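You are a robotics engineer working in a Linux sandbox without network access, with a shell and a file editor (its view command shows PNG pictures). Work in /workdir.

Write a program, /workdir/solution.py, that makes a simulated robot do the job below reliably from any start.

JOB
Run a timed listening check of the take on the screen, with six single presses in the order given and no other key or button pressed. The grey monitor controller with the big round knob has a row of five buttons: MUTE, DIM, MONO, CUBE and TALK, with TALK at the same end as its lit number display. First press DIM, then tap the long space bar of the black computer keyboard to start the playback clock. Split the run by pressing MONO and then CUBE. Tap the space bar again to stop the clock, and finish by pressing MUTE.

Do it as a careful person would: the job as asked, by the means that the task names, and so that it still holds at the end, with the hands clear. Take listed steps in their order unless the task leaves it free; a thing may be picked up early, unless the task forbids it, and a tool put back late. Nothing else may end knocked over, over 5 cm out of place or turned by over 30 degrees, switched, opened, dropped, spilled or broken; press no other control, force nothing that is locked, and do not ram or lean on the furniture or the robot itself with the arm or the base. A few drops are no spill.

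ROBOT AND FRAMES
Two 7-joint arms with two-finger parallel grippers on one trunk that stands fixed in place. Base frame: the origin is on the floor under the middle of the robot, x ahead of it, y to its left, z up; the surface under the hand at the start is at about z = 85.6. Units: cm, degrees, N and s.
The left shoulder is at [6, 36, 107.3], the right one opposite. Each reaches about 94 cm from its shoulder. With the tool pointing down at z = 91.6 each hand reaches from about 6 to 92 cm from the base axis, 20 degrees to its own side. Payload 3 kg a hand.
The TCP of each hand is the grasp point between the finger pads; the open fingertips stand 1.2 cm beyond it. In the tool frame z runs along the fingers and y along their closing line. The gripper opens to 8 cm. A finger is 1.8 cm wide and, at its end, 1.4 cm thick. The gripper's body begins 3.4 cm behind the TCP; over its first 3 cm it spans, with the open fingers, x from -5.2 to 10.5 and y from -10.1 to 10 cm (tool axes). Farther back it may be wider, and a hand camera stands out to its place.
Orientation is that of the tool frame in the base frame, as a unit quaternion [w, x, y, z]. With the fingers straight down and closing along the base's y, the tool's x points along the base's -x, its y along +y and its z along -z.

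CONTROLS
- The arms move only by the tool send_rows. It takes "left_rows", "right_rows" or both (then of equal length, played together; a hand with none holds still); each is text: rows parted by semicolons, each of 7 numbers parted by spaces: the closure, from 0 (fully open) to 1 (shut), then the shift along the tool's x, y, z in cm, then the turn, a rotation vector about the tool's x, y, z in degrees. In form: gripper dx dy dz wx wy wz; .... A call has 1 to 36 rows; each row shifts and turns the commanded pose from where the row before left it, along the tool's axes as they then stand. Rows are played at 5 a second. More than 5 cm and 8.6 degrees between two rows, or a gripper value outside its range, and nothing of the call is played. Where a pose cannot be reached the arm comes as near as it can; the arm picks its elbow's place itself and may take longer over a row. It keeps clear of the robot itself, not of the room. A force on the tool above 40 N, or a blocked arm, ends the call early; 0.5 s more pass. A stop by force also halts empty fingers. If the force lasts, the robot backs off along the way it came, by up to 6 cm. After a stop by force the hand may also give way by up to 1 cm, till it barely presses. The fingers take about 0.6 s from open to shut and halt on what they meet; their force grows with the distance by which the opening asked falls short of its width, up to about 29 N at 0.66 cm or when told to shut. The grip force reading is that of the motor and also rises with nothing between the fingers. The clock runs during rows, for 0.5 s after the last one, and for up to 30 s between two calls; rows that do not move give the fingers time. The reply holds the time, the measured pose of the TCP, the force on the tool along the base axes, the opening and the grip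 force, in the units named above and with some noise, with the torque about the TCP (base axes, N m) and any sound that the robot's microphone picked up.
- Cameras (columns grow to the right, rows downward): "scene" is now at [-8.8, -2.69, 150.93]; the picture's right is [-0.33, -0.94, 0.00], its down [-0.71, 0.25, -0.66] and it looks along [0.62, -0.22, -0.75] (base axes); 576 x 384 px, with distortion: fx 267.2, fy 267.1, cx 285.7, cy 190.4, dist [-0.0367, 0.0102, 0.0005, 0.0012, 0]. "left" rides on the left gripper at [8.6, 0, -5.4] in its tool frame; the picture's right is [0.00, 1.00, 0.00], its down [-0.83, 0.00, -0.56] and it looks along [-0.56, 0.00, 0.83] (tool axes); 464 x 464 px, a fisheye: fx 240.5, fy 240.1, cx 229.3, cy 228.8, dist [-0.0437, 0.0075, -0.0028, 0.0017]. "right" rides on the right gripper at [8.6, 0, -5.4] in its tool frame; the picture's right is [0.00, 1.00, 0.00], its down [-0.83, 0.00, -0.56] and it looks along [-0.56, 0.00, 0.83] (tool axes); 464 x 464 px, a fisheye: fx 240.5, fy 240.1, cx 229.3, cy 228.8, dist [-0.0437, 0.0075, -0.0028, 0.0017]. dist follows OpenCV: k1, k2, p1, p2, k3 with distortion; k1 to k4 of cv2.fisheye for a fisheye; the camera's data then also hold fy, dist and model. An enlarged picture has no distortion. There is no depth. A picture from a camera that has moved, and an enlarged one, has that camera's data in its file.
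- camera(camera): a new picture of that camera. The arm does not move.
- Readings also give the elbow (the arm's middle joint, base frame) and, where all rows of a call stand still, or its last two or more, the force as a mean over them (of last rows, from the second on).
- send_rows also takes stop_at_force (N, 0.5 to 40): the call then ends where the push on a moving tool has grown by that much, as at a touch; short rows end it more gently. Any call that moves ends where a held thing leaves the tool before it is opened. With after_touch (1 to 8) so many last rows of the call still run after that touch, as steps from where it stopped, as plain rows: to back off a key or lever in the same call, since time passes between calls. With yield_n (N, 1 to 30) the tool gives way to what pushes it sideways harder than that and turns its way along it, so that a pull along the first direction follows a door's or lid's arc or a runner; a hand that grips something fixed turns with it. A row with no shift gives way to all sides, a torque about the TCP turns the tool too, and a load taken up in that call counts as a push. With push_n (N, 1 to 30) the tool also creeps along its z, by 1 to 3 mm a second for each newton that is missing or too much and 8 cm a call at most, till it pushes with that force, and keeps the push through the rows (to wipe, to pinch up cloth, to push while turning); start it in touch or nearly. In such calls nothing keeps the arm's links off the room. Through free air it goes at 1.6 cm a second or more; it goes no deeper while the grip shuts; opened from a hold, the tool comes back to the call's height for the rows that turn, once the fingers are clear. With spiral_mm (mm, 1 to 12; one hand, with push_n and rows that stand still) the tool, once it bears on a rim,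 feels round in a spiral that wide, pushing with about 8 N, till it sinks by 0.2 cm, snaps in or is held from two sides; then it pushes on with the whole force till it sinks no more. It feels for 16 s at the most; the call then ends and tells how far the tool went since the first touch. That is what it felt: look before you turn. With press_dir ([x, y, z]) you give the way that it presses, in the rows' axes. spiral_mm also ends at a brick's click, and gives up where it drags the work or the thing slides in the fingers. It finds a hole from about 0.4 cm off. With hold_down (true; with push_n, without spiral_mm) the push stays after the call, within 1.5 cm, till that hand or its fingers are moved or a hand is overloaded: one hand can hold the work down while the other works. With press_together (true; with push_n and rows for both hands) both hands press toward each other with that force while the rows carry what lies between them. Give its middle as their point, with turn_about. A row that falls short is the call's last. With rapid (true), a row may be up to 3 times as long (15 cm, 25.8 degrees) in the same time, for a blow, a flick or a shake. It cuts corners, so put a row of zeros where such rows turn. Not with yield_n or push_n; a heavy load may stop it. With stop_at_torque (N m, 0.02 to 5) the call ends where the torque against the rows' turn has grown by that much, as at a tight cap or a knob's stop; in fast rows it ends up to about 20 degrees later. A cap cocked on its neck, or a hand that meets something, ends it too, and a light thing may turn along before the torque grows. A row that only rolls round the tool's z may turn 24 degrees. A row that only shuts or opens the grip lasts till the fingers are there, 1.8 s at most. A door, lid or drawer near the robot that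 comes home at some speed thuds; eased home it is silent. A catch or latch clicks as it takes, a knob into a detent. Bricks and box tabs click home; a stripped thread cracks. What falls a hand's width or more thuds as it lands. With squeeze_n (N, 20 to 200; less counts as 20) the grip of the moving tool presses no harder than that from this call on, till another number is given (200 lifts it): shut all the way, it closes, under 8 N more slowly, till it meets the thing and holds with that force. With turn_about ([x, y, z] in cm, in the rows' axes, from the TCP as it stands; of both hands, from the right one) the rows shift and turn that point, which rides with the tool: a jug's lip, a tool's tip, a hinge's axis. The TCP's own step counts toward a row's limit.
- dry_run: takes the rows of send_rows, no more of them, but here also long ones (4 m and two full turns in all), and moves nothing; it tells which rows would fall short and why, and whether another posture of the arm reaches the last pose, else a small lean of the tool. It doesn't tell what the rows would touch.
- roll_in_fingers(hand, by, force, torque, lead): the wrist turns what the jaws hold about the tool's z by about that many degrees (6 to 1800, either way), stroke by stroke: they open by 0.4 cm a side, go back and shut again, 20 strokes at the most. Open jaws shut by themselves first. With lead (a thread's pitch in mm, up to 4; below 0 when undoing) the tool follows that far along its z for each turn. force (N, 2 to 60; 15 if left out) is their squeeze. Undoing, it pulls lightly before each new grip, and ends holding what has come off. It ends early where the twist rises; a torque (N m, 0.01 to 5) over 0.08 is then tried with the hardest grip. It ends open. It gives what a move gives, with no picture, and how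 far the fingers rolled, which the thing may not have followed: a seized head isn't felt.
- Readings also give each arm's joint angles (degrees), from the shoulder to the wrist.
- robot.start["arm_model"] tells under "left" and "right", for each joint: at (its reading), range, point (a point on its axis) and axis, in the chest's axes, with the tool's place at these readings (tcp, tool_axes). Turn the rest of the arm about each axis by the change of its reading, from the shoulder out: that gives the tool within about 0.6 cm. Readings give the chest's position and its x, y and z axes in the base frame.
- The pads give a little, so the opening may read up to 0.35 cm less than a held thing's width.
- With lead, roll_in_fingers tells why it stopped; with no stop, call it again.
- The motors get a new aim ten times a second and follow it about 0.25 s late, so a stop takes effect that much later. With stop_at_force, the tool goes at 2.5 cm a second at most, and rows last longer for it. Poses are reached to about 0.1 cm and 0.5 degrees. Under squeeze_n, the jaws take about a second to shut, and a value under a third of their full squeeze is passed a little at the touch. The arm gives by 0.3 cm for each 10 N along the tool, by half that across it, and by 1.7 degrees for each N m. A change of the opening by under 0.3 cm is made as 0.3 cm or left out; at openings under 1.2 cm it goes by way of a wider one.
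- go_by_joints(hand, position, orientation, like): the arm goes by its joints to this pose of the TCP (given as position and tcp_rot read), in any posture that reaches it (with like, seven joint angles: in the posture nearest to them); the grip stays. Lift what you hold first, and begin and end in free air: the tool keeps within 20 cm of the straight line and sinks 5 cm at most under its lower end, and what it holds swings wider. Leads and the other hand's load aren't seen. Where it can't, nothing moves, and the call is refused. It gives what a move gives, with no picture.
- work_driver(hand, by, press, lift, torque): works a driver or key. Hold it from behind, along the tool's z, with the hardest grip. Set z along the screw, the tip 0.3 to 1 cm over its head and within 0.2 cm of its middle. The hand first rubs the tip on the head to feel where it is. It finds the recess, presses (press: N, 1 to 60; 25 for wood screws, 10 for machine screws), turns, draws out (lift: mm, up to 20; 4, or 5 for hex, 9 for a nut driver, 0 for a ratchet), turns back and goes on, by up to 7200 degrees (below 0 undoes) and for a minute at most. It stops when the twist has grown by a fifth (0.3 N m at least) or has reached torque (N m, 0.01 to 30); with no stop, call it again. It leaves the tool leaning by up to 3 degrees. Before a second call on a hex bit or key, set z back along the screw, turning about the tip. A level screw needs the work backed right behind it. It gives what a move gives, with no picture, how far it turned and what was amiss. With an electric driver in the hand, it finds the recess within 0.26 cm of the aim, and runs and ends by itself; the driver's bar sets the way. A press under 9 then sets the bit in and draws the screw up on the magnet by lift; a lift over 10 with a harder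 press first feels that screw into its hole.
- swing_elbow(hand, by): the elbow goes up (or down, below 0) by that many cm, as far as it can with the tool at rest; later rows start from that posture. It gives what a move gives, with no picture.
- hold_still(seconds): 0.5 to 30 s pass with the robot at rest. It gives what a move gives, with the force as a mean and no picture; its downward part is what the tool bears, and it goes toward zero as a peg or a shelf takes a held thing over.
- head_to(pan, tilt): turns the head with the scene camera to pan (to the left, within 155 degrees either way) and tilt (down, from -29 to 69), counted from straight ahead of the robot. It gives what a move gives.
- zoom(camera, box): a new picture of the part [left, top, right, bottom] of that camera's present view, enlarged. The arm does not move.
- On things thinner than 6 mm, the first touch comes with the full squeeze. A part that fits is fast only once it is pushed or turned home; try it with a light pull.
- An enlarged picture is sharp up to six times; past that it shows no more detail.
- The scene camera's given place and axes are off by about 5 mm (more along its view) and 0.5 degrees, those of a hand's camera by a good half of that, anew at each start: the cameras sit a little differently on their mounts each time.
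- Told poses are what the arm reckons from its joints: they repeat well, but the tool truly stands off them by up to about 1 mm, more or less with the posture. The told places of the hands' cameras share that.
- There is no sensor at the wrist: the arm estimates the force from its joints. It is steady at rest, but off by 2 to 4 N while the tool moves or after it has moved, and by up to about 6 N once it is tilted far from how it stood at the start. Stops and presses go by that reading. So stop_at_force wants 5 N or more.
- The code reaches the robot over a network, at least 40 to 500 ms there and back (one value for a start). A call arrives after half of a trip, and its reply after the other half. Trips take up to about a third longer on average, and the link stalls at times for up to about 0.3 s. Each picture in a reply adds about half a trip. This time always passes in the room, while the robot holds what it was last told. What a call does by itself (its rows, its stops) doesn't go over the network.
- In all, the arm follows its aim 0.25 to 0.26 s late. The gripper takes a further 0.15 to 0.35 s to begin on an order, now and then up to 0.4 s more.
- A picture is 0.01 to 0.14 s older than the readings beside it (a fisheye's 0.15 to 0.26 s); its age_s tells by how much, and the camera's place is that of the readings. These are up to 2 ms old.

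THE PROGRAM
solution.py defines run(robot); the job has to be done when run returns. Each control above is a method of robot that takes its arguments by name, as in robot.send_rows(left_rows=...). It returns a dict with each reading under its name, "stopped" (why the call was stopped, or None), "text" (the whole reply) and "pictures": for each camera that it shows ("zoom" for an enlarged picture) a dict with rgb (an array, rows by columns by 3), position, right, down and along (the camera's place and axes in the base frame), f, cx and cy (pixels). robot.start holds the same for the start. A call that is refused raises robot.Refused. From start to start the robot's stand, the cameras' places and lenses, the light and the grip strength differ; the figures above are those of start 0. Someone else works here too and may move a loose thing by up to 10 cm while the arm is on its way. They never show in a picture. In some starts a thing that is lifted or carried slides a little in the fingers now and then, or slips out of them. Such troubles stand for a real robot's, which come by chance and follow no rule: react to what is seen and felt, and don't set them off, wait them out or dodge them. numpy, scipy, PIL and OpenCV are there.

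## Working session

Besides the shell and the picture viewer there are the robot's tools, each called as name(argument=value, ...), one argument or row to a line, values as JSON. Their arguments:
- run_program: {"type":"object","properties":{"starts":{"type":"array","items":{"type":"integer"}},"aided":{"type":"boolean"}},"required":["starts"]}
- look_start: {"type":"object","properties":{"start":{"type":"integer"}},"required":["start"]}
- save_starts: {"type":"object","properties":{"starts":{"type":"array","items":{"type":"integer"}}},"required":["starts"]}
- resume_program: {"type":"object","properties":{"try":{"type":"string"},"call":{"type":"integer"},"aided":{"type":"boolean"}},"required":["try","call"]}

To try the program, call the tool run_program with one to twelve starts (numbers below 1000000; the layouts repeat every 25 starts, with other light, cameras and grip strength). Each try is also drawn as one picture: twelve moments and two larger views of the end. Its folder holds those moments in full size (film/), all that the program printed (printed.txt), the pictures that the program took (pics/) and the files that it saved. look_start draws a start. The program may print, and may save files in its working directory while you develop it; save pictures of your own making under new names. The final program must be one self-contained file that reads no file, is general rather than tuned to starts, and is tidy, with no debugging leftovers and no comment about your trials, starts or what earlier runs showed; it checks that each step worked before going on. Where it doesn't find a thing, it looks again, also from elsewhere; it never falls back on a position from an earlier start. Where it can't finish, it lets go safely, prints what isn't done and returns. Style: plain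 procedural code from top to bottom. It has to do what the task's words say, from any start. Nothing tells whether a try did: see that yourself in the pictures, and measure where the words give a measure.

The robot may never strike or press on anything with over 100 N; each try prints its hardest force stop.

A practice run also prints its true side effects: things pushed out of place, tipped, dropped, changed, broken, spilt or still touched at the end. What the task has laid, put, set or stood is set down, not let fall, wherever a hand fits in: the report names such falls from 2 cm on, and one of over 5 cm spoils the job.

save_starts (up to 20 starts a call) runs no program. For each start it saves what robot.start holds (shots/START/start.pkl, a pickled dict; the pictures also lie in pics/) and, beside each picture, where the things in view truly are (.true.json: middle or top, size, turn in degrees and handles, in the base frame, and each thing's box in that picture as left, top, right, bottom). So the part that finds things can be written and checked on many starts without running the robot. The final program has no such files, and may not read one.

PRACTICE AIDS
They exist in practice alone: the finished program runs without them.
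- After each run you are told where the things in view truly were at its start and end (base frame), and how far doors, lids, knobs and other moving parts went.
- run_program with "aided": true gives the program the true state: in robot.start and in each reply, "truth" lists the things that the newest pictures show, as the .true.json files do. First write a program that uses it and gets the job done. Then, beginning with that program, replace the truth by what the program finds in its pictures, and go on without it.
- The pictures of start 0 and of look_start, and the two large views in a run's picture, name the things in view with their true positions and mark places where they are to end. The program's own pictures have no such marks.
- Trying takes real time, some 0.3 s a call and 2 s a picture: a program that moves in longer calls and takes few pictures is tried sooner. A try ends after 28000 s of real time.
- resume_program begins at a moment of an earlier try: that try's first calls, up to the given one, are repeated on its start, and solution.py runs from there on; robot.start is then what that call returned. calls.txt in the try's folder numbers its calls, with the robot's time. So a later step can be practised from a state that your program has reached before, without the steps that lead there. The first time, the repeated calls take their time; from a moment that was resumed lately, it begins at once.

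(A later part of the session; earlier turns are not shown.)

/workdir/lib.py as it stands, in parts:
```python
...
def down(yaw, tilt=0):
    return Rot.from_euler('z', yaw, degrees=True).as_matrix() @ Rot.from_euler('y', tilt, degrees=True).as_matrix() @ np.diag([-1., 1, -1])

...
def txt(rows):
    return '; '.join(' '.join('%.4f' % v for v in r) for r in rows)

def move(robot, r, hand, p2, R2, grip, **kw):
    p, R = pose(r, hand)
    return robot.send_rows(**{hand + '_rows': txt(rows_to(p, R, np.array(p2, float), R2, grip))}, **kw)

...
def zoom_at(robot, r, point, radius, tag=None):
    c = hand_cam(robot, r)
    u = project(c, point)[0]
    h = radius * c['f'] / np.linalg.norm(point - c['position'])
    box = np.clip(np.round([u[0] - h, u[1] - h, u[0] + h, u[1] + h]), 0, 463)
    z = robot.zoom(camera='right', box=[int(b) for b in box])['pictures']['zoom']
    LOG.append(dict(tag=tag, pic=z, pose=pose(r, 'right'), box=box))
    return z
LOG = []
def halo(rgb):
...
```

run_program(
  starts=[1,2,3],
  aided=true,
)

```text
start 1: the program ran to its end; ended at 268 s after 285 calls; force stops 0; side effects: none; picture: runs/010_start1/film.png
truly, at the start (base frame, cm): dim button middle [41.7, 11.3, 89.4], slid to -0.0 (shut 0.0, open 0.2); Space key middle [58.7, -19.0, 87.3], slid to -0.0 (shut 0.0, open 0.3); mono button middle [41.7, 8.9, 89.4], slid to -0.0 (shut 0.0, open 0.2); cube button middle [41.7, 6.5, 89.4], slid to -0.0 (shut 0.0, open 0.2); mute button middle [41.7, 13.7, 89.4], slid to -0.0 (shut 0.0, open 0.2); upper equaliser input knob middle [79.5, -10.5, 109.4], turned to 0.0 degrees (shut -135.0, open 135.0); upper equaliser gain knob middle [79.5, -18.7, 109.5], turned to -68.0 degrees (shut -135.0, open 135.0); upper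 equaliser phase button middle [80.2, -15.2, 108.8], slid to -0.0 (shut 0.0, open 0.2); upper equaliser line button middle [80.2, -13.5, 108.8], slid to -0.0 (shut 0.0, open 0.2); upper equaliser low knob middle [79.5, -22.7, 109.4], turned to 0.0 degrees (shut -135.0, open 135.0); lower equaliser input knob middle [79.5, -10.5, 105.2], turned to -68.0 degrees (shut -135.0, open 135.0); lower equaliser gain knob middle [79.5, -18.7, 105.1], turned to 0.0 degrees (shut -135.0, open 135.0); lower equaliser phase button middle [80.2, -15.2, 104.6], slid to -0.0 (shut 0.0, open 0.2); lower equaliser low knob middle [79.5, -22.7, 105.1], turned to 68.0 degrees (shut -135.0, open 135.0); upper equaliser mid knob middle [79.5, -26.7, 109.4], turned to 0.0 degrees (shut -135.0, open 135.0); main volume knob middle [47.9, 9.3, 91.2], turned to -68.0 degrees (shut -135.0, open 135.0)
truly, at the end (base frame, cm): dim button middle [41.6, 11.3, 89.4], slid to -0.0 (shut 0.0, open 0.2); Space key middle [58.7, -19.0, 87.3], slid to -0.0 (shut 0.0, open 0.3); mono button middle [41.6, 8.9, 89.4], slid to -0.0 (shut 0.0, open 0.2); cube button middle [41.6, 6.5, 89.4], slid to -0.0 (shut 0.0, open 0.2); mute button middle [41.6, 13.7, 89.4], slid to -0.0 (shut 0.0, open 0.2); talk button middle [41.6, 4.1, 89.4], slid to -0.0 (shut 0.0, open 0.2); monitor controller middle [47.0, 8.9, 88.5], turned -90.0 degrees; main volume knob middle [47.8, 9.3, 91.2], turned to -68.0 degrees (shut -135.0, open 135.0); pick tin middle [47.5, 24.5, 86.7], turned -90.0 degrees; Ctrl key middle [58.4, -7.3, 87.3], slid to -0.0 (shut 0.0, open 0.3); Fn key middle [58.4, -9.6, 87.3], slid to -0.0 (shut 0.0, open 0.3); Shift key middle [60.3, -8.1, 87.3], slid to -0.0 (shut 0.0, open 0.3); valve stand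 middle [56.5, 35.0, 87.0], turned -86.0 degrees; Caps key middle [62.1, -7.6, 87.3], slid to -0.0 (shut 0.0, open 0.3); Alt key middle [58.5, -12.0, 87.3], slid to -0.0 (shut 0.0, open 0.3); Z key middle [60.4, -11.2, 87.3], slid to -0.0 (shut 0.0, open 0.3)
truly, parts that move: dim button slides from 0 (shut) to 2 (open) mm: -0 at the start, -0 to 2 on the way, -0 at the end; Space key slides from 0 (shut) to 3 (open) mm: -0 at the start, -0 to -0 on the way, -0 at the end; mono button slides from 0 (shut) to 2 (open) mm: -0 at the start, -0 to -0 on the way, -0 at the end; cube button slides from 0 (shut) to 2 (open) mm: -0 at the start, -0 to -0 on the way, -0 at the end; mute button slides from 0 (shut) to 2 (open) mm: -0 at the start, -0 to -0 on the way, -0 at the end; upper equaliser input knob turns from -135 (shut) to 135 (open) degrees: 0 at the start, 0 to 0 on the way, 0 at the end; upper equaliser gain knob turns from -135 (shut) to 135 (open) degrees: -68 at the start, -68 to -68 on the way, -68 at the end; upper equaliser phase button slides from 0 (shut) to 2 (open) mm: -0 at the start, -0 to -0 on the way, -0 at the end
2 [ 0.11 -0.28  0.03] 0.88 1.09 1.38 click None None None [-3.3, -2.8, 7.7] [0.2]
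4 [-0.02 -0.21 -0.03] 0.98 1.12 1.37 click None None None [-2.8, -2.1, 5.8] [0.2]
6 [ 0.23 -0.17 -0.02] 0.9 1.1 1.38 click None None None [-3.8, -2.7, 4.6] [0.2]
8 [-0.02  0.11  0.04] 0.99 0.95 0.99 click None None None [-3.7, -3.0, 7.4] [0.2]
10 [-0.23 -0.13 -0.02] 1.36 1.17 1.36 click None None None [-2.5, -3.4, 7.0] [0.2]
16 [ 0.2  -0.04 -0.04] 0.93 1.13 1.37 click None None None [-3.7, -2.7, 4.7] [0.2]
24 [ 0.07 -0.22 -0.02] 0.88 1.11 1.36 click None None None [-4.2, -2.9, 7.4] [0.2]
28 [ 0.22 -0.14  0.02] 1.06 1.11 1.37 click None None None [-3.8, -2.7, 7.2] [0.2]
30 [-0.06  0.18 -0.  ] 0.99 0.95 0.86 click None None None [-0.1, -2.2, 5.9] [0.2]
31 [-0.04 -0.29 -0.  ] 0.86 1.1 1.38 click None None None [-0.7, -3.7, 7.5] [0.2]
32 [-0.29 -0.1   0.01] 1.38 1.07 1.36 click None None None [-1.3, -3.8, 7.1] [0.2]
36 [-0.19 -0.17 -0.01] 1.0 1.13 1.37 click None None None [-2.1, -4.0, 7.4] [0.2]
38 [ 0.05  0.25 -0.03] 0.98 0.96 0.99 click None None None [-3.9, -4.9, 6.7] [0.2]
41 [-0.16 -0.2   0.03] 0.98 1.13 1.37 click None None None [-2.7, -3.1, 7.2] [0.2]
42 [-0.1   0.19  0.01] 1.37 1.39 1.38 click None None None [-1.2, -2.8, 7.1] [0.2]
45 [ 0.11 -0.09  0.04] 1.13 1.11 1.35 click None None None [-2.5, -2.3, 7.1] [0.2]
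46 [-0.07 -0.12 -0.  ] 1.35 1.13 1.36 click None None None [-2.2, -2.8, 7.1] [0.2]
52 [0.21 0.   0.02] 0.91 0.94 0.99 click None None None [-2.8, -3.1, 7.1] [0.2]
53 [-0.2  -0.06 -0.01] 0.99 1.12 1.31 click None None None [-1.5, -1.3, 6.8] [0.2]
57 [ 0.27 -0.08  0.04] 1.05 1.11 1.36 click None None None [-4.5, -3.3, 7.6] [0.2]
59 [ 0.04 -0.03 -0.01] 0.98 1.05 1.19 click None None None [-5.1, -2.9, 5.7] [0.2]
60 [-0.   -0.14 -0.  ] 1.19 1.12 1.38 click None None None [-4.1, -3.5, 5.7] [0.2]
62 [0.2  0.02 0.02] 0.93 0.96 0.98 click None None None [-3.0, -2.8, 6.6] [0.2]
67 [-0.25 -0.28  0.01] 0.99 1.06 0.99 click None None None [-4.3, -1.7, 6.0] [0.2]

start 2: the program ran to its end; ended at 225 s after 286 calls; force stops 1, the hardest at 40 N; side effects: none; picture: runs/010_start2/film.png
truly, at the start (base frame, cm): dim button middle [36.7, 11.3, 89.4], slid to -0.0 (shut 0.0, open 0.2); Space key middle [53.7, -19.0, 87.3], slid to -0.0 (shut 0.0, open 0.3); mono button middle [36.7, 8.9, 89.4], slid to -0.0 (shut 0.0, open 0.2); cube button middle [36.7, 6.5, 89.4], slid to -0.0 (shut 0.0, open 0.2); mute button middle [36.7, 13.7, 89.4], slid to -0.0 (shut 0.0, open 0.2); power sequencer valve button middle [75.2, 27.8, 108.8], slid to -0.0 (shut 0.0, open 0.2); power sequencer rack button middle [75.2, 29.9, 108.8], slid to -0.0 (shut 0.0, open 0.2); power sequencer amp button middle [75.2, 25.7, 108.8], slid to -0.0 (shut 0.0, open 0.2); power sequencer desk button middle [75.2, 32.0, 108.8], slid to -0.0 (shut 0.0, open 0.2); power sequencer main button middle [75.2, 34.1, 108.8], slid to -0.0 (shut 0.0, open 0.2); audio interface pad button middle [75.2, 33.0, 105.7], slid to -0.0 (shut 0.0, open 0.2); audio interface tone button middle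 [75.2, 34.7, 105.7], slid to -0.0 (shut 0.0, open 0.2); audio interface meter button middle [75.2, 33.0, 103.8], slid to -0.0 (shut 0.0, open 0.2); audio interface link button middle [75.2, 34.7, 103.8], slid to -0.0 (shut 0.0, open 0.2); audio interface gain knob middle [74.5, 37.4, 105.0], turned to 0.0 degrees (shut -135.0, open 135.0); upper preamp trim knob middle [74.5, 34.0, 100.3], turned to 0.0 degrees (shut -135.0, open 135.0)
truly, at the end (base frame, cm): dim button middle [36.7, 11.3, 89.4], slid to -0.0 (shut 0.0, open 0.2); Space key middle [53.7, -19.0, 87.3], slid to -0.0 (shut 0.0, open 0.3); mono button middle [36.7, 8.9, 89.4], slid to -0.0 (shut 0.0, open 0.2); cube button middle [36.7, 6.5, 89.4], slid to -0.0 (shut 0.0, open 0.2); mute button middle [36.7, 13.7, 89.4], slid to -0.0 (shut 0.0, open 0.2); talk button middle [36.7, 4.1, 89.4], slid to -0.0 (shut 0.0, open 0.2); monitor controller middle [42.2, 8.9, 88.5], turned -90.0 degrees; main volume knob middle [42.9, 9.3, 91.2], turned to -68.0 degrees (shut -135.0, open 135.0); pick tin middle [42.5, 24.5, 86.7], turned -90.0 degrees; Ctrl key middle [53.4, -7.2, 87.3], slid to -0.0 (shut 0.0, open 0.3); Fn key middle [53.4, -9.6, 87.3], slid to -0.0 (shut 0.0, open 0.3); Shift key middle [55.3, -8.1, 87.3], slid to -0.0 (shut 0.0, open 0.3); valve stand middle [51.5, 35.0, 87.0], turned -86.0 degrees; spare valve middle [51.3, 37.7, 91.7], turned -86.0 degrees; Caps key middle [57.1, -7.6, 87.3], slid to -0.0 (shut 0.0, open 0.3); guitar pick middle [39.0, 51.7, 85.7], turned 10.0 degrees
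truly, parts that move: dim button slides from 0 (shut) to 2 (open) mm: -0 at the start, -0 to 2 on the way, -0 at the end; Space key slides from 0 (shut) to 3 (open) mm: -0 at the start, -0 to -0 on the way, -0 at the end; mono button slides from 0 (shut) to 2 (open) mm: -0 at the start, -0 to -0 on the way, -0 at the end; cube button slides from 0 (shut) to 2 (open) mm: -0 at the start, -0 to -0 on the way, -0 at the end; mute button slides from 0 (shut) to 2 (open) mm: -0 at the start, -0 to -0 on the way, -0 at the end; power sequencer valve button slides from 0 (shut) to 2 (open) mm: -0 at the start, -0 to -0 on the way, -0 at the end; power sequencer rack button slides from 0 (shut) to 2 (open) mm: -0 at the start, -0 to -0 on the way, -0 at the end; power sequencer amp button slides from 0 (shut) to 2 (open) mm: -0 at the start, -0 to -0 on the way, -0 at the end
0 [0. 0. 0.] 1.0 1.4 1.2 click None None None [-4.2, -2.4, 7.0] [0.2]
4 [ 0.16 -0.27 -0.01] 1.05 1.07 1.39 click None None None [-2.3, -2.3, 6.9] [0.2]
12 [ 0.19 -0.15  0.02] 0.92 0.96 1.4 click None None None [-3.4, -4.1, 8.0] [0.2]
14 [-0.22  0.14 -0.01] 1.0 1.4 1.09 click None None None [-1.8, -1.7, 6.5] [0.2]
15 [ 0.19 -0.28  0.01] 1.09 1.03 0.96 click None None None [-3.5, -2.0, 6.8] [0.2]
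17 [-0.13  0.15  0.04] 1.4 1.41 1.39 click None stopped in row 5 (right hand): the force on the tool passed its limit at 40 N (the readings are from after the stop); the commanded pose is now the measured one None [-0.2, 0.1, 2.3] [0.12]
23 [ 0.25 -0.15  0.01] 0.94 1.01 1.39 click None None None [-2.3, -0.4, 6.0] [0.2]
25 [ 0.05 -0.24 -0.04] 0.93 0.97 1.08 click None None None [-3.4, -2.7, 5.7] [0.2]
26 [ 0.28 -0.27  0.04] 1.08 1.03 0.95 click None None None [-3.1, -3.0, 8.2] [0.2]
27 [ 0.08 -0.15  0.  ] 0.95 1.04 1.39 click None None None [-3.6, -2.9, 5.8] [0.2]
29 [ 0.14 -0.24  0.04] 0.93 0.95 1.37 click None None None [-2.2, -3.6, 8.8] [0.2]
35 [0.06 0.12 0.  ] 1.0 1.4 1.11 click None None None [-2.0, -2.4, 8.2] [0.2]
39 [ 0.28  0.21 -0.01] 0.98 1.41 1.1 click None None None [-2.0, -0.4, 6.3] [0.2]
43 [-0.02  0.09 -0.02] 1.0 1.41 0.99 click None None None [-1.2, -1.1, 7.5] [0.2]
44 [ 0.12  0.11 -0.05] 0.99 0.98 0.91 click None None None [-2.0, -3.6, 4.1] [0.2]
45 [ 0.28 -0.3  -0.02] 0.91 1.08 1.4 click None None None [-1.6, -2.2, 5.9] [0.2]
47 [-0.27  0.1  -0.01] 1.0 1.4 1.2 click None None None [-1.9, -1.5, 7.5] [0.2]
56 [0.17 0.16 0.04] 1.39 0.98 1.4 click None None None [-3.1, -0.7, 7.0] [0.2]
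64 [-0.15 -0.12 -0.05] 1.0 1.41 1.17 click None None None [-3.6, -1.8, 4.2] [0.2]

start 3: the program ran to its end; ended at 237 s after 285 calls; force stops 0; side effects: none; picture: runs/010_start3/film.png
truly, at the start (base frame, cm): dim button middle [36.7, 6.3, 89.4], slid to -0.0 (shut 0.0, open 0.2); Space key middle [53.7, -24.0, 87.3], slid to -0.0 (shut 0.0, open 0.3); mono button middle [36.7, 3.9, 89.4], slid to -0.0 (shut 0.0, open 0.2); cube button middle [36.7, 1.5, 89.4], slid to -0.0 (shut 0.0, open 0.2); mute button middle [36.7, 8.7, 89.4], slid to -0.0 (shut 0.0, open 0.2); power sequencer rack button middle [75.2, 24.8, 108.8], slid to -0.0 (shut 0.0, open 0.2); power sequencer desk button middle [75.2, 26.9, 108.8], slid to -0.0 (shut 0.0, open 0.2); power sequencer valve button middle [75.2, 22.7, 108.8], slid to -0.0 (shut 0.0, open 0.2); power sequencer main button middle [75.2, 29.0, 108.8], slid to -0.0 (shut 0.0, open 0.2); audio interface pad button middle [75.2, 27.9, 105.7], slid to -0.0 (shut 0.0, open 0.2); power sequencer amp button middle [75.2, 20.6, 108.8], slid to -0.0 (shut 0.0, open 0.2); audio interface tone button middle [75.2, 29.6, 105.7], slid to -0.0 (shut 0.0, open 0.2); audio interface meter button middle [75.2, 27.9, 103.8], slid to -0.0 (shut 0.0, open 0.2); audio interface link button middle [75.2, 29.6, 103.8], slid to -0.0 (shut 0.0, open 0.2); audio interface gain knob middle [74.5, 32.4, 105.0], turned to 0.0 degrees (shut -135.0, open 135.0); upper preamp trim knob middle [74.5, 29.0, 100.3], turned to 0.0 degrees (shut -135.0, open 135.0)
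truly, at the end (base frame, cm): dim button middle [36.6, 6.2, 89.4], slid to -0.0 (shut 0.0, open 0.2); Space key middle [53.7, -24.0, 87.3], slid to -0.0 (shut 0.0, open 0.3); mono button middle [36.6, 3.8, 89.4], slid to -0.0 (shut 0.0, open 0.2); cube button middle [36.6, 1.4, 89.4], slid to -0.0 (shut 0.0, open 0.2); mute button middle [36.6, 8.6, 89.4], slid to -0.0 (shut 0.0, open 0.2); talk button middle [36.6, -1.0, 89.4], slid to -0.0 (shut 0.0, open 0.2); monitor controller middle [42.0, 3.9, 88.5], turned -90.0 degrees; main volume knob middle [42.8, 4.3, 91.2], turned to -68.0 degrees (shut -135.0, open 135.0); pick tin middle [42.5, 19.5, 86.7], turned -90.0 degrees; Ctrl key middle [53.4, -12.3, 87.3], slid to -0.0 (shut 0.0, open 0.3); Fn key middle [53.4, -14.6, 87.3], slid to -0.0 (shut 0.0, open 0.3); Shift key middle [55.3, -13.1, 87.3], slid to -0.0 (shut 0.0, open 0.3); valve stand middle [51.5, 30.0, 87.0], turned -86.0 degrees; Caps key middle [57.1, -12.6, 87.3], slid to -0.0 (shut 0.0, open 0.3); Alt key middle [53.5, -17.0, 87.3], slid to -0.0 (shut 0.0, open 0.3); guitar pick middle [39.0, 46.7, 85.7], turned 10.0 degrees
truly, parts that move: dim button slides from 0 (shut) to 2 (open) mm: -0 at the start, -0 to 2 on the way, -0 at the end; Space key slides from 0 (shut) to 3 (open) mm: -0 at the start, -0 to -0 on the way, -0 at the end; mono button slides from 0 (shut) to 2 (open) mm: -0 at the start, -0 to -0 on the way, -0 at the end; cube button slides from 0 (shut) to 2 (open) mm: -0 at the start, -0 to -0 on the way, -0 at the end; mute button slides from 0 (shut) to 2 (open) mm: -0 at the start, -0 to -0 on the way, -0 at the end; power sequencer rack button slides from 0 (shut) to 2 (open) mm: -0 at the start, -0 to -0 on the way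, -0 at the end; power sequencer desk button slides from 0 (shut) to 2 (open) mm: -0 at the start, -0 to -0 on the way, -0 at the end; power sequencer valve button slides from 0 (shut) to 2 (open) mm: -0 at the start, -0 to -0 on the way, -0 at the end
2 [0.1  0.1  0.02] 1.04 1.35 1.05 click None None None [-3.8, -2.2, 7.6] [0.2]
12 [-0.27 -0.25  0.04] 1.37 0.81 1.01 click None None None [-1.8, -1.7, 7.5] [0.2]
13 [-0.18 -0.06  0.  ] 1.01 1.37 1.18 click None None None [-1.5, -2.2, 7.6] [0.2]
14 [ 0.04 -0.14 -0.01] 1.18 0.83 1.04 click None None None [-1.2, -1.3, 7.9] [0.2]
19 [-0.17  0.18  0.01] 1.13 1.1 1.32 click None None None [-4.8, -1.9, 7.2] [0.2]
21 [ 0.12  0.21 -0.03] 1.08 1.17 1.14 click None None None [-2.5, -3.4, 7.9] [0.2]
24 [0.01 0.09 0.04] 0.94 1.01 1.27 click None None None [-3.2, -2.8, 9.8] [0.2]
26 [ 0.27 -0.27  0.04] 0.99 1.01 1.2 click None None None [-3.0, -3.0, 9.3] [0.2]
27 [ 0.06  0.21 -0.02] 1.2 1.07 0.72 click None None None [-2.3, -2.2, 6.0] [0.2]
30 [ 0.15 -0.25  0.02] 0.96 1.07 1.3 click None None None [-2.4, -1.7, 7.2] [0.2]
31 [0.18 0.11 0.04] 1.3 0.94 1.29 click None None None [-2.7, -2.8, 10.4] [0.2]
32 [-0.09  0.3  -0.01] 1.29 1.08 1.31 click None None None [-3.7, -3.3, 5.8] [0.2]
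35 [0.03 0.27 0.04] 1.16 1.07 0.94 click None None None [-6.1, -3.1, 9.9] [0.2]
37 [ 0.3  -0.11 -0.04] 1.03 1.06 1.29 click None None None [-3.4, -2.0, 5.9] [0.2]
38 [0.23 0.21 0.03] 1.29 1.08 0.83 click None None None [-5.4, -2.3, 8.8] [0.2]
40 [-0.1   0.14  0.04] 1.26 1.07 0.86 click None None None [-4.8, -2.7, 9.5] [0.2]
42 [ 0.08 -0.06  0.03] 1.07 0.99 0.77 click None None None [-3.0, -2.6, 10.0] [0.2]
46 [ 0.07 -0.29 -0.  ] 1.05 1.04 1.11 click None None None [-5.4, -2.6, 7.6] [0.2]
47 [-0.08  0.17 -0.01] 1.11 1.11 1.3 click None None None [-4.9, -2.6, 8.1] [0.2]
48 [ 0.06 -0.02  0.03] 1.3 1.01 0.79 click None None None [-3.2, -3.5, 7.6] [0.2]
50 [-0.18  0.22  0.03] 1.12 1.05 1.01 click None None None [-1.9, -2.5, 8.9] [0.2]
53 [-0.01  0.15  0.02] 0.92 1.13 1.34 click None None None [-6.1, -1.4, 6.2] [0.2]
55 [-0.3 -0.2  0. ] 1.13 0.85 1.27 click None None None [-4.8, -2.5, 7.9] [0.2]
59 [-0.03  0.08  0.  ] 1.11 1.13 1.32 click None None None [-1.0, -2.0, 6.8] [0.2]
61 [ 0.18 -0.21  0.01] 0.97 1.07 1.29 click None None None [-4.5, -3.1, 6.3] [0.2]
63 [-0.13 -0.06 -0.02] 1.03 0.92 1.23 click None None None [-2.4, -3.3, 7.2] [0.2]
64 [-0.28  0.1  -0.01] 1.23 1.01 0.8 click None None None [-3.0, -2.9, 7.0] [0.2]
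66 [0.19 0.1  0.02] 1.24 0.77 1.01 click None None None [-2.9, -2.6, 7.5] [0.2]
```

```bash
cd /workdir; python - <<'E'
import glob
from PIL import Image, ImageDraw
fs=sorted(glob.glob('runs/010_start1/pics/*zoom.png'))[1:]
S=72
M=Image.new('RGB',(24*S,6*S))
for i,f in enumerate(fs):
    im=Image.open(f).crop((132,112,372,352)).resize((S,S))
    ImageDraw.Draw(im).text((2,2),str(i//2)+'du'[i%2],fill='yellow')
    k=i//2
    M.paste(im,(k%24*S,(k//24*2+i%2)*S))
M.save('pics/a.png')
E
```

```text
(no output)
```

View /workdir/pics/a.png

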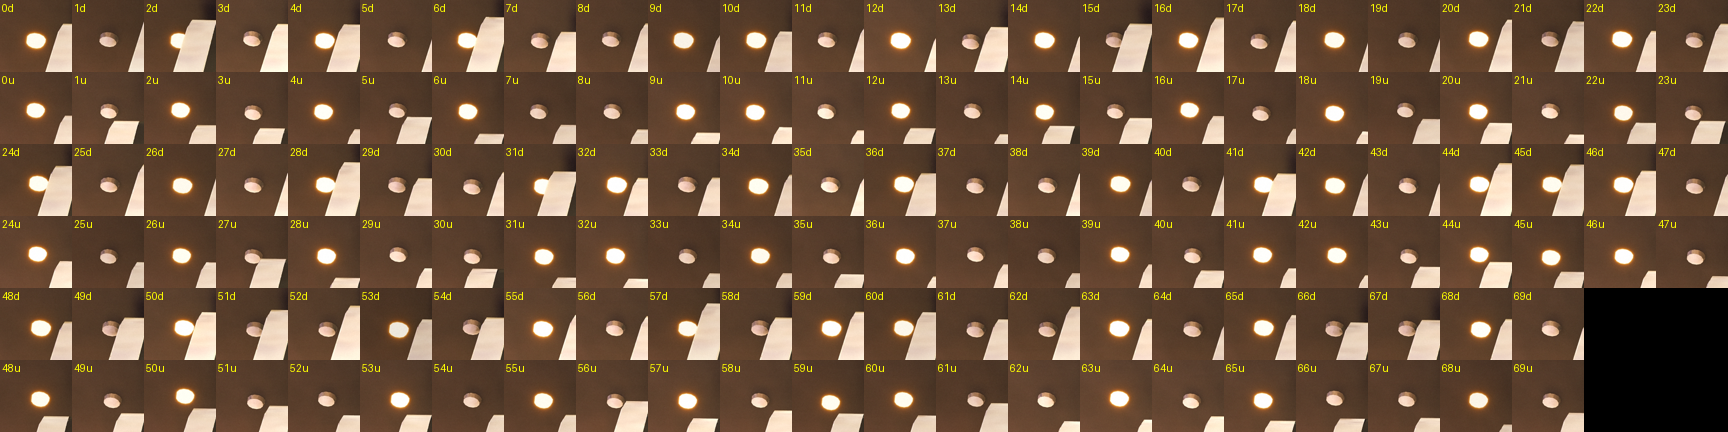

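```bash
cd /workdir; cat > exp.py <<'E'
def lampval(robot, r, lamp):
    LOG.clear()
    return round(float(halo(zoom_at(robot, r, lamp, 0.5, 'lamp')['rgb'])), 2)

def run(robot):
    rng = np.random.default_rng(int(robot.start['left_position'][0] * 100))
    r = robot.start
    T = {t['name']: t for t in r['truth']}
    r = move(robot, r, 'left', [38, 48, 116], down(0), 0)
    Rp = Rot.from_euler('y', -10.4, degrees=True).as_matrix() @ down(90)
    n = Rp[:, 2]
    top = np.array(T['dim button']['handles'][0])
    r = move(robot, r, 'right', top + [0, 0, 12], Rp, 0.65)
    for name, g, a, b, step, over, N in VARIANTS:
        R = Rp @ Rot.from_euler('xy', [a, b], degrees=True).as_matrix()
        r = move(robot, r, 'right', top + [0, 0, 8], R, g)
        r = robot.hold_still(seconds=1)
        zoom_at(robot, r, top, 5)
        r = robot.hold_still(seconds=0.5)
        top = np.array([t for t in r['truth'] if t['name'] == 'dim button'][0]['handles'][0])
        lamp = top + [1.8, 0, 0]
        w = r['right_grip_width']
        C = np.array([[x, y, 1.2] for x in (-.9, .9) for y in (-w / 2, -w / 2 - 1.4)])
        d = C @ (R.T @ n)
        tip = C[d > d.max() - 0.01].mean(0)
        goal = top - R @ tip - n * 2.0
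        r = move(robot, r, 'right', goal, R, g)
        v = lampval(robot, r, lamp)
        D = lambda d: [g, *(R.T @ n * d), 0, 0, 0]
        off = np.zeros(3); bad = []; odd = []
        for i in range(N):
            k = int(round((0.6 + over) / step))
            new = rng.uniform(-1, 1, 3) * [0.2, 0.2, 0.05]
            rows = [D(0.8)] * 2 + [D(0)] + [D((0.6 + over) / k)] * k + [D(-1.0 - over), D(-1.2), [g, *(R.T @ Rp @ (new - off)), 0, 0, 0]]
            r = robot.send_rows(right_rows=txt(rows))
            h, st = r.get('heard'), r['stopped']
            if st: r = move(robot, r, 'right', goal + Rp @ new, R, g)
            v2 = lampval(robot, r, lamp)
            if abs(v2 - v) < .15: bad.append((i, v, v2))
            if h != 'click' or st: odd.append((i, h, bool(st)))
            v, off = v2, new
        print(name, 'tip', np.round(tip, 2), 'fail', len(bad), '/', N, bad[:4], odd[:6])
E
cat > var.py <<'E'
VARIANTS = [
 ('flat 1cm/s', 0.65, 0, 0, 0.2, 0.3, 60),
 ('flat .5cm/s', 0.65, 0, 0, 0.1, 0.3, 60),
 ('flat .2cm/s', 0.65, 0, 0, 0.04, 0.3, 60),
 ('outer edge', 0.65, -10.4, 0, 0.2, 0.3, 60),
 ('inner edge', 0.5, 8, 0, 0.2, 0.3, 60),
 ('side edge', 0.65, 0, 10, 0.2, 0.3, 60),
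 ('outer corner', 0.65, -10.4, 10, 0.2, 0.3, 60),
 ('inner corner', 0.5, 8, 10, 0.2, 0.3, 60),
]
E
cat lib.py var.py exp.py > solution.py
```

```text
(no output)
```

run_program(
  starts=[1],
  aided=true,
)

```text
start 1: the program ran to its end; ended at 1849 s after 1011 calls; force stops 1, the hardest at 40 N; side effects: none; picture: runs/011_start1/film.png
truly, at the start (base frame, cm): dim button middle [41.7, 11.3, 89.4], slid to -0.0 (shut 0.0, open 0.2); Space key middle [58.7, -19.0, 87.3], slid to -0.0 (shut 0.0, open 0.3); mono button middle [41.7, 8.9, 89.4], slid to -0.0 (shut 0.0, open 0.2); cube button middle [41.7, 6.5, 89.4], slid to -0.0 (shut 0.0, open 0.2); mute button middle [41.7, 13.7, 89.4], slid to -0.0 (shut 0.0, open 0.2); upper equaliser input knob middle [79.5, -10.5, 109.4], turned to 0.0 degrees (shut -135.0, open 135.0); upper equaliser gain knob middle [79.5, -18.7, 109.5], turned to -68.0 degrees (shut -135.0, open 135.0); upper equaliser phase button middle [80.2, -15.2, 108.8], slid to -0.0 (shut 0.0, open 0.2); upper equaliser line button middle [80.2, -13.5, 108.8], slid to -0.0 (shut 0.0, open 0.2); upper equaliser low knob middle [79.5, -22.7, 109.4], turned to 0.0 degrees (shut -135.0, open 135.0); lower equaliser input knob middle [79.5, -10.5, 105.2], turned to -68.0 degrees (shut -135.0, open 135.0); lower equaliser gain knob middle [79.5, -18.7, 105.1], turned to 0.0 degrees (shut -135.0, open 135.0); lower equaliser phase button middle [80.2, -15.2, 104.6], slid to -0.0 (shut 0.0, open 0.2); lower equaliser low knob middle [79.5, -22.7, 105.1], turned to 68.0 degrees (shut -135.0, open 135.0); upper equaliser mid knob middle [79.5, -26.7, 109.4], turned to 0.0 degrees (shut -135.0, open 135.0); main volume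 knob middle [47.9, 9.3, 91.2], turned to -68.0 degrees (shut -135.0, open 135.0)
truly, at the end (base frame, cm): dim button middle [41.7, 11.3, 89.4], slid to -0.0 (shut 0.0, open 0.2); Space key middle [58.7, -19.0, 87.3], slid to -0.0 (shut 0.0, open 0.3); mono button middle [41.7, 8.9, 89.4], slid to -0.0 (shut 0.0, open 0.2); cube button middle [41.7, 6.5, 89.4], slid to -0.0 (shut 0.0, open 0.2); mute button middle [41.7, 13.7, 89.4], slid to -0.0 (shut 0.0, open 0.2); talk button middle [41.7, 4.1, 89.4], slid to -0.0 (shut 0.0, open 0.2); monitor controller middle [47.1, 8.9, 88.5], turned -90.0 degrees; main volume knob middle [47.8, 9.3, 91.2], turned to -68.0 degrees (shut -135.0, open 135.0); pick tin middle [47.5, 24.5, 86.7], turned -90.0 degrees; Ctrl key middle [58.4, -7.3, 87.3], slid to -0.0 (shut 0.0, open 0.3); Fn key middle [58.4, -9.6, 87.3], slid to -0.0 (shut 0.0, open 0.3); Shift key middle [60.3, -8.1, 87.3], slid to -0.0 (shut 0.0, open 0.3); Caps key middle [62.1, -7.6, 87.3], slid to -0.0 (shut 0.0, open 0.3); Alt key middle [58.5, -12.0, 87.3], slid to -0.0 (shut 0.0, open 0.3); valve stand middle [56.5, 35.0, 87.0], turned -86.0 degrees; Z key middle [60.4, -11.2, 87.3], slid to -0.0 (shut 0.0, open 0.3)
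truly, parts that move: dim button slides from 0 (shut) to 2 (open) mm: -0 at the start, -0 to 1.5 on the way, -0 at the end; Space key slides from 0 (shut) to 3 (open) mm: -0 at the start, -0 to -0 on the way, -0 at the end; mono button slides from 0 (shut) to 2 (open) mm: -0 at the start, -0 to -0 on the way, -0 at the end; cube button slides from 0 (shut) to 2 (open) mm: -0 at the start, -0 to -0 on the way, -0 at the end; mute button slides from 0 (shut) to 2 (open) mm: -0 at the start, -0 to -0 on the way, -0 at the end; upper equaliser input knob turns from -135 (shut) to 135 (open) degrees: 0 at the start, 0 to 0 on the way, 0 at the end; upper equaliser gain knob turns from -135 (shut) to 135 (open) degrees: -68 at the start, -68 to -68 on the way, -68 at the end; upper equaliser phase button slides from 0 (shut) to 2 (open) mm: -0 at the start, -0 to -0 on the way, -0 at the end
flat 1cm/s tip [ 0.   -2.08  1.2 ] fail 45 / 60 [(0, 1.2, 1.34), (7, 1.35, 1.33), (14, 1.35, 1.33), (15, 1.33, 1.34)] [(14, None, False), (15, None, False), (18, None, False), (19, None, False), (21, None, False), (22, None, False)]
flat .5cm/s tip [ 0.   -2.08  1.2 ] fail 3 / 60 [(1, 1.35, 1.35), (27, 1.01, 1.01), (34, 1.03, 1.01)] [(34, 'click', True)]
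flat .2cm/s tip [ 0.   -2.08  1.2 ] fail 46 / 60 [(4, 1.36, 1.34), (15, 1.34, 1.32), (16, 1.32, 1.34), (17, 1.34, 1.32)] [(15, None, False), (16, None, False), (17, None, False), (18, None, False), (19, None, False), (20, None, False)]
outer edge tip [ 0.   -2.78  1.2 ] fail 7 / 60 [(2, 1.31, 1.33), (42, 1.01, 1.05), (51, 1.02, 1.02), (53, 1.34, 1.34)] [(42, None, False), (51, None, False), (53, None, False), (57, None, False), (58, None, False), (59, None, False)]
inner edge tip [ 0.   -1.98  1.2 ] fail 48 / 60 [(11, 1.35, 1.34), (12, 1.34, 1.36), (13, 1.36, 1.36), (15, 1.02, 1.0)] [(11, None, False), (12, None, False), (13, None, False), (15, None, False), (16, None, False), (17, None, False)]
side edge tip [-0.9  -2.08  1.2 ] fail 28 / 60 [(2, 1.01, 1.02), (4, 1.4, 1.38), (5, 1.38, 1.38), (13, 0.98, 1.02)] []
outer corner tip [-0.9  -2.78  1.2 ] fail 18 / 60 [(1, 1.12, 1.26), (11, 1.17, 1.3), (13, 1.15, 1.27), (14, 1.27, 1.25)] []
inner corner tip [-0.9  -1.98  1.2 ] fail 8 / 60 [(1, 1.36, 1.39), (4, 1.38, 1.37), (5, 1.37, 1.37), (7, 1.05, 1.04)] []
```

```bash
cd /workdir; python - <<'E'
import glob,json,numpy as np
from PIL import Image, ImageDraw
fs=sorted(glob.glob('runs/011_start1/pics/*zoom.png'),key=lambda f:int(f.split('/')[-1].split('_')[0]))
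print(len(fs))
S=48
M=Image.new('RGB',(32*S,16*S))
for i,f in enumerate(fs):
    v,k=divmod(i,62)
    im=Image.open(f).crop((112,112,372,372)).resize((S,S))
    ImageDraw.Draw(im).text((2,2),str(k-2),fill='yellow')
    M.paste(im,(k%31*S,(v*2+k//31)*S))
    if k%10==1: print(v,k,json.load(open(f[:-3]+'json'))['position'],end=' | ')
M.save('pics/a.png')
E
```

```text
496
0 1 [38.03, 2.67, 97.67] | 0 11 [38.07, 2.84, 97.88] | 0 21 [37.92, 2.67, 98.0] | 0 31 [37.74, 2.76, 98.16] | 0 41 [37.67, 2.7, 98.36] | 0 51 [37.91, 2.78, 98.61] | 0 61 [37.88, 2.68, 98.86] | 1 1 [37.92, 2.77, 97.69] | 1 11 [37.89, 2.8, 97.72] | 1 21 [37.82, 2.88, 97.79] | 1 31 [37.86, 2.59, 97.74] | 1 41 [37.82, 2.6, 97.61] | 1 51 [37.87, 2.71, 97.64] | 1 61 [38.12, 2.71, 97.72] | 2 1 [38.02, 2.71, 97.73] | 2 11 [37.93, 2.6, 97.93] | 2 21 [38.09, 2.87, 98.19] | 2 31 [37.88, 2.69, 98.29] | 2 41 [37.76, 2.66, 98.52] | 2 51 [37.78, 2.8, 98.69] | 2 61 [37.65, 2.64, 98.88] | 3 1 [38.39, 2.7, 98.25] | 3 11 [38.11, 2.85, 98.12] | 3 21 [38.09, 2.69, 98.18] | 3 31 [38.3, 2.81, 98.18] | 3 41 [38.11, 2.59, 98.24] | 3 51 [37.87, 2.74, 98.19] | 3 61 [37.89, 2.79, 98.14] | 4 1 [37.29, 2.77, 97.23] | 4 11 [37.42, 2.68, 97.5] | 4 21 [37.44, 2.49, 97.68] | 4 31 [37.3, 2.63, 97.85] | 4 41 [37.37, 2.91, 98.07] | 4 51 [37.56, 2.69, 98.35] | 4 61 [37.56, 2.82, 98.57] | 5 1 [37.68, 3.09, 99.16] | 5 11 [37.61, 2.95, 99.16] | 5 21 [37.47, 3.03, 99.14] | 5 31 [37.49, 3.12, 99.17] | 5 41 [37.46, 3.13, 99.03] | 5 51 [37.56, 3.08, 99.2] | 5 61 [37.53, 2.96, 99.15] | 6 1 [38.14, 3.19, 99.68] | 6 11 [38.21, 3.2, 99.69] | 6 21 [38.11, 3.09, 99.77] | 6 31 [38.27, 3.15, 99.79] | 6 41 [37.95, 3.01, 99.69] | 6 51 [37.99, 3.2, 99.68] | 6 61 [38.17, 3.13, 99.74] | 7 1 [36.93, 3.04, 98.66] | 7 11 [37.02, 3.18, 98.75] | 7 21 [36.9, 2.94, 98.73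] | 7 31 [36.89, 3.22, 98.63] | 7 41 [36.99, 3.23, 98.74] | 7 51 [36.89, 3.1, 98.7] | 7 61 [36.69, 2.95, 98.65] | 
```

View /workdir/pics/a.png

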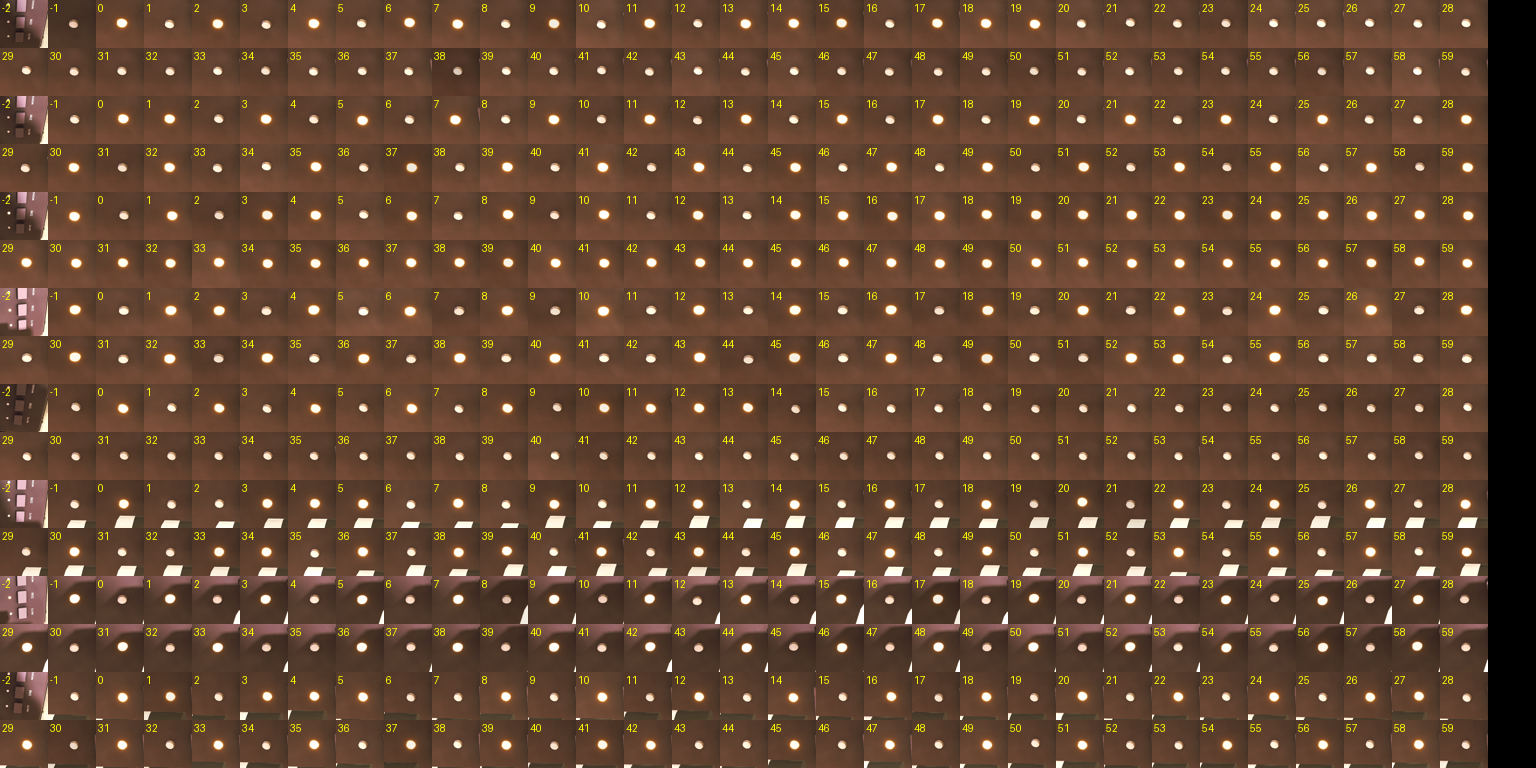

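```bash
cd /workdir; cat >> lib.py <<'E'

def halo(rgb):
    im = cv2.GaussianBlur(rgb.astype(np.float32), (0, 0), 1.5)
    g = im[..., 1]
    k = np.zeros((91, 91), np.float32); cv2.circle(k, (45, 45), 45, 1, -1); cv2.circle(k, (45, 45), 36, 0, -1)
    ring = cv2.dilate(g, k.astype(np.uint8))
    s = (cv2.GaussianBlur(g, (0, 0), 7) - ring)[110:354, 110:354]
    y, x = np.array(np.unravel_index(s.argmax(), s.shape)) + 110
    p = im[y - 60:y + 61, x - 60:x + 61]
    n, lab = cv2.connectedComponents((p[..., 1] > (np.median(p[..., 1]) * 0.6 + g[y, x] * 0.4)).astype(np.uint8))
    d = cv2.distanceTransform((lab != lab[60, 60]).astype(np.uint8), cv2.DIST_L2, 3)
    return np.median(p[..., 0][(d > 3) & (d < 8)]) / np.median(p[..., 0][(d > 18) & (d < 26)])
E
python - <<'E'
import glob,sys
sys.path.insert(0,'/workdir')
from lib import *
from PIL import Image
fs=sorted(glob.glob('runs/011_start1/pics/*zoom.png'),key=lambda f:int(f.split('/')[-1].split('_')[0]))
for v in range(8):
    h=np.array([halo(np.array(Image.open(f))) for f in fs[v*62+1:v*62+62]])
    lit=h>1.18
    print(v,''.join('#' if x else '.' for x in lit), np.round([h[~lit].max(),h[lit].min()],2), np.nonzero(lit[1:]==lit[:-1])[0][:12])
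E
```

```text
0 .#.#.#.##.#.#.###.###........................................ [1.   1.33] [ 7 14 15 18 19 21 22 23 24 25 26 27]
1 .##.#.#.#.#.#.#.#.#.#.#.#.#..#.#.#..#.#.#.#.#.#.#.#.#.#.#.#.# [1.01 1.33] [ 1 27 34]
2 #.#.##.#.#.#.#.############################################## [1.01 1.29] [ 4 15 16 17 18 19 20 21 22 23 24 25]
3 #.##.#.#.#.#.#.#.#.#.#.#.#.#.#.#.#.#.#.#.#..#.#.#.#..##.#.... [1.01 1.3 ] [ 2 42 51 53 57 58 59]
4 .#.#.#.#.#.####.............................................. [0.99 1.32] [11 12 13 15 16 17 18 19 20 21 22 23]
5 .#..###.#.#.##.#.#.#.#.#.#.#.#.#..##.#.##.#.#.#.#.#.#.#.#.#.# [1.   1.35] [ 2  4  5 12 32 34 39]
6 #.#.#.#.#.#.#.#.#.#.#.#.#.#.#.#.#.#..#.#.#.#.#.#.#.#.#.#.#.#. [1.04 1.3 ] [35]
7 .##.###..#.#.#.#.#.#.#.#.#.##.#.#.#.#.#.#.##..#.#.#.#..#.#.#. [0.99 1.33] [ 1  4  5  7 27 42 44 53]
```

```bash
cd /workdir; cat > body.py <<'E'
def lampval(robot, r, lamp):
    LOG.clear()
    return halo(zoom_at(robot, r, lamp, 0.5, 'lamp')['rgb']) > 1.17

def run(robot):
    rng = np.random.default_rng(int(robot.start['left_position'][0] * 100))
    r = robot.start
    T = {t['name']: t for t in r['truth']}
    g = 0.65
    r = move(robot, r, 'left', [38, 48, 116], down(0), 0)
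    R = Rot.from_euler('y', -10.4, degrees=True).as_matrix() @ down(90)
    top = np.array(T['dim button']['handles'][0])
    r = move(robot, r, 'right', top + [0, 0, 12], R, g)
    tip = np.array([0, -(r['right_grip_width'] / 2 + 0.5), 1.2])
    goal = top - R @ (tip + [0, 0, 0.5])
    lamp = top + [1.8, 0, 0]
    r = move(robot, r, 'right', goal - R[:, 2] * 2, R, g)
    r = move(robot, r, 'right', goal, R, g)
    v = lampval(robot, r, lamp)
    D = lambda d: [g, 0, 0, d, 0, 0, 0]
    now = lambda r: [t['now'] for t in r['truth'] if t['name'] == 'dim button'][0]
    off = np.zeros(3); z = 0.66; depths = []
    for i in range(120):
        log = []
        for rows in ([D(0.2)] * 3 + [D(z - 0.6)], [D(0.12)], [D(0.15)] * 2):
            r = robot.send_rows(right_rows=txt(rows))
            h, s, f, d = r.get('heard'), r['stopped'], r['right_wrist_force'][2], now(r)
            v1 = lampval(robot, r, lamp)
            log.append((d, h, bool(v1 != v), f, bool(s)))
            v = v1
            if s: break
        new = np.round(rng.uniform(-1, 1, 3) * [0.2, 0.1, 0], 2)
        r = robot.send_rows(right_rows=txt([D(-z - 0.42), [g, *(new - off), 0, 0, 0]]))
        if s: r = move(robot, r, 'right', goal + R @ new, R, g)
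        depths.append(log[0][0])
        z = round(z + 0.3 * (0.14 - log[0][0]), 2)
        if sum(l[2] for l in log) != 1 or sum(l[1] is not None for l in log) != 1 or s or r.get('heard'):
            print(i, log, r.get('heard'))
        off = new
    print(np.percentile(depths, [5, 25, 50, 75, 95]))
E
cat lib.py body.py > solution.py
```

```text
(no output)
```

run_program(
  starts=[1],
  aided=true,
)

```text
start 1: the program ran to its end; ended at 750 s after 845 calls; force stops 0; side effects: none; picture: runs/012_start1/film.png
truly, at the start (base frame, cm): dim button middle [41.7, 11.3, 89.4], slid to -0.0 (shut 0.0, open 0.2); Space key middle [58.7, -19.0, 87.3], slid to -0.0 (shut 0.0, open 0.3); mono button middle [41.7, 8.9, 89.4], slid to -0.0 (shut 0.0, open 0.2); cube button middle [41.7, 6.5, 89.4], slid to -0.0 (shut 0.0, open 0.2); mute button middle [41.7, 13.7, 89.4], slid to -0.0 (shut 0.0, open 0.2); upper equaliser input knob middle [79.5, -10.5, 109.4], turned to 0.0 degrees (shut -135.0, open 135.0); upper equaliser gain knob middle [79.5, -18.7, 109.5], turned to -68.0 degrees (shut -135.0, open 135.0); upper equaliser phase button middle [80.2, -15.2, 108.8], slid to -0.0 (shut 0.0, open 0.2); upper equaliser line button middle [80.2, -13.5, 108.8], slid to -0.0 (shut 0.0, open 0.2); upper equaliser low knob middle [79.5, -22.7, 109.4], turned to 0.0 degrees (shut -135.0, open 135.0); lower equaliser input knob middle [79.5, -10.5, 105.2], turned to -68.0 degrees (shut -135.0, open 135.0); lower equaliser gain knob middle [79.5, -18.7, 105.1], turned to 0.0 degrees (shut -135.0, open 135.0); lower equaliser phase button middle [80.2, -15.2, 104.6], slid to -0.0 (shut 0.0, open 0.2); lower equaliser low knob middle [79.5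, -22.7, 105.1], turned to 68.0 degrees (shut -135.0, open 135.0); upper equaliser mid knob middle [79.5, -26.7, 109.4], turned to 0.0 degrees (shut -135.0, open 135.0); main volume knob middle [47.9, 9.3, 91.2], turned to -68.0 degrees (shut -135.0, open 135.0)
truly, at the end (base frame, cm): dim button middle [41.7, 11.3, 89.4], slid to -0.0 (shut 0.0, open 0.2); Space key middle [58.7, -19.0, 87.3], slid to -0.0 (shut 0.0, open 0.3); mono button middle [41.7, 8.9, 89.4], slid to -0.0 (shut 0.0, open 0.2); cube button middle [41.7, 6.5, 89.4], slid to -0.0 (shut 0.0, open 0.2); mute button middle [41.7, 13.7, 89.4], slid to -0.0 (shut 0.0, open 0.2); talk button middle [41.7, 4.1, 89.4], slid to -0.0 (shut 0.0, open 0.2); monitor controller middle [47.1, 8.9, 88.5], turned -90.0 degrees; main volume knob middle [47.9, 9.3, 91.2], turned to -68.0 degrees (shut -135.0, open 135.0); pick tin middle [47.5, 24.5, 86.7], turned -90.0 degrees; Ctrl key middle [58.4, -7.3, 87.3], slid to -0.0 (shut 0.0, open 0.3); Fn key middle [58.4, -9.6, 87.3], slid to -0.0 (shut 0.0, open 0.3); Shift key middle [60.3, -8.1, 87.3], slid to -0.0 (shut 0.0, open 0.3); valve stand middle [56.5, 35.0, 87.0], turned -86.0 degrees; Caps key middle [62.1, -7.6, 87.3], slid to -0.0 (shut 0.0, open 0.3); Alt key middle [58.5, -12.0, 87.3], slid to -0.0 (shut 0.0, open 0.3); Z key middle [60.4, -11.2, 87.3], slid to -0.0 (shut 0.0, open 0.3)
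truly, parts that move: dim button slides from 0 (shut) to 2 (open) mm: -0 at the start, -0 to 2 on the way, -0 at the end; Space key slides from 0 (shut) to 3 (open) mm: -0 at the start, -0 to -0 on the way, -0 at the end; mono button slides from 0 (shut) to 2 (open) mm: -0 at the start, -0 to -0 on the way, -0 at the end; cube button slides from 0 (shut) to 2 (open) mm: -0 at the start, -0 to -0 on the way, -0 at the end; mute button slides from 0 (shut) to 2 (open) mm: -0 at the start, -0 to -0 on the way, -0 at the end; upper equaliser input knob turns from -135 (shut) to 135 (open) degrees: 0 at the start, 0 to 0 on the way, 0 at the end; upper equaliser gain knob turns from -135 (shut) to 135 (open) degrees: -68 at the start, -68 to -68 on the way, -68 at the end; upper equaliser phase button slides from 0 (shut) to 2 (open) mm: -0 at the start, -0 to -0 on the way, -0 at the end
7 [(0.1, 'click', False, 2.1, False), (0.2, None, False, 3.6, False), (0.2, None, False, 8.9, False)] None
70 [(0.15, 'click', False, 0.8, False), (0.2, None, False, 2.8, False), (0.2, None, False, 7.6, False)] None
75 [(0.12, 'click', False, 1.9, False), (0.2, None, False, 3.7, False), (0.2, None, False, 9.0, False)] None
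109 [(0.15, 'click', False, 3.1, False), (0.2, None, False, 5.5, False), (0.2, None, False, 10.3, False)] None
[0.1  0.13 0.14 0.15 0.18]
```

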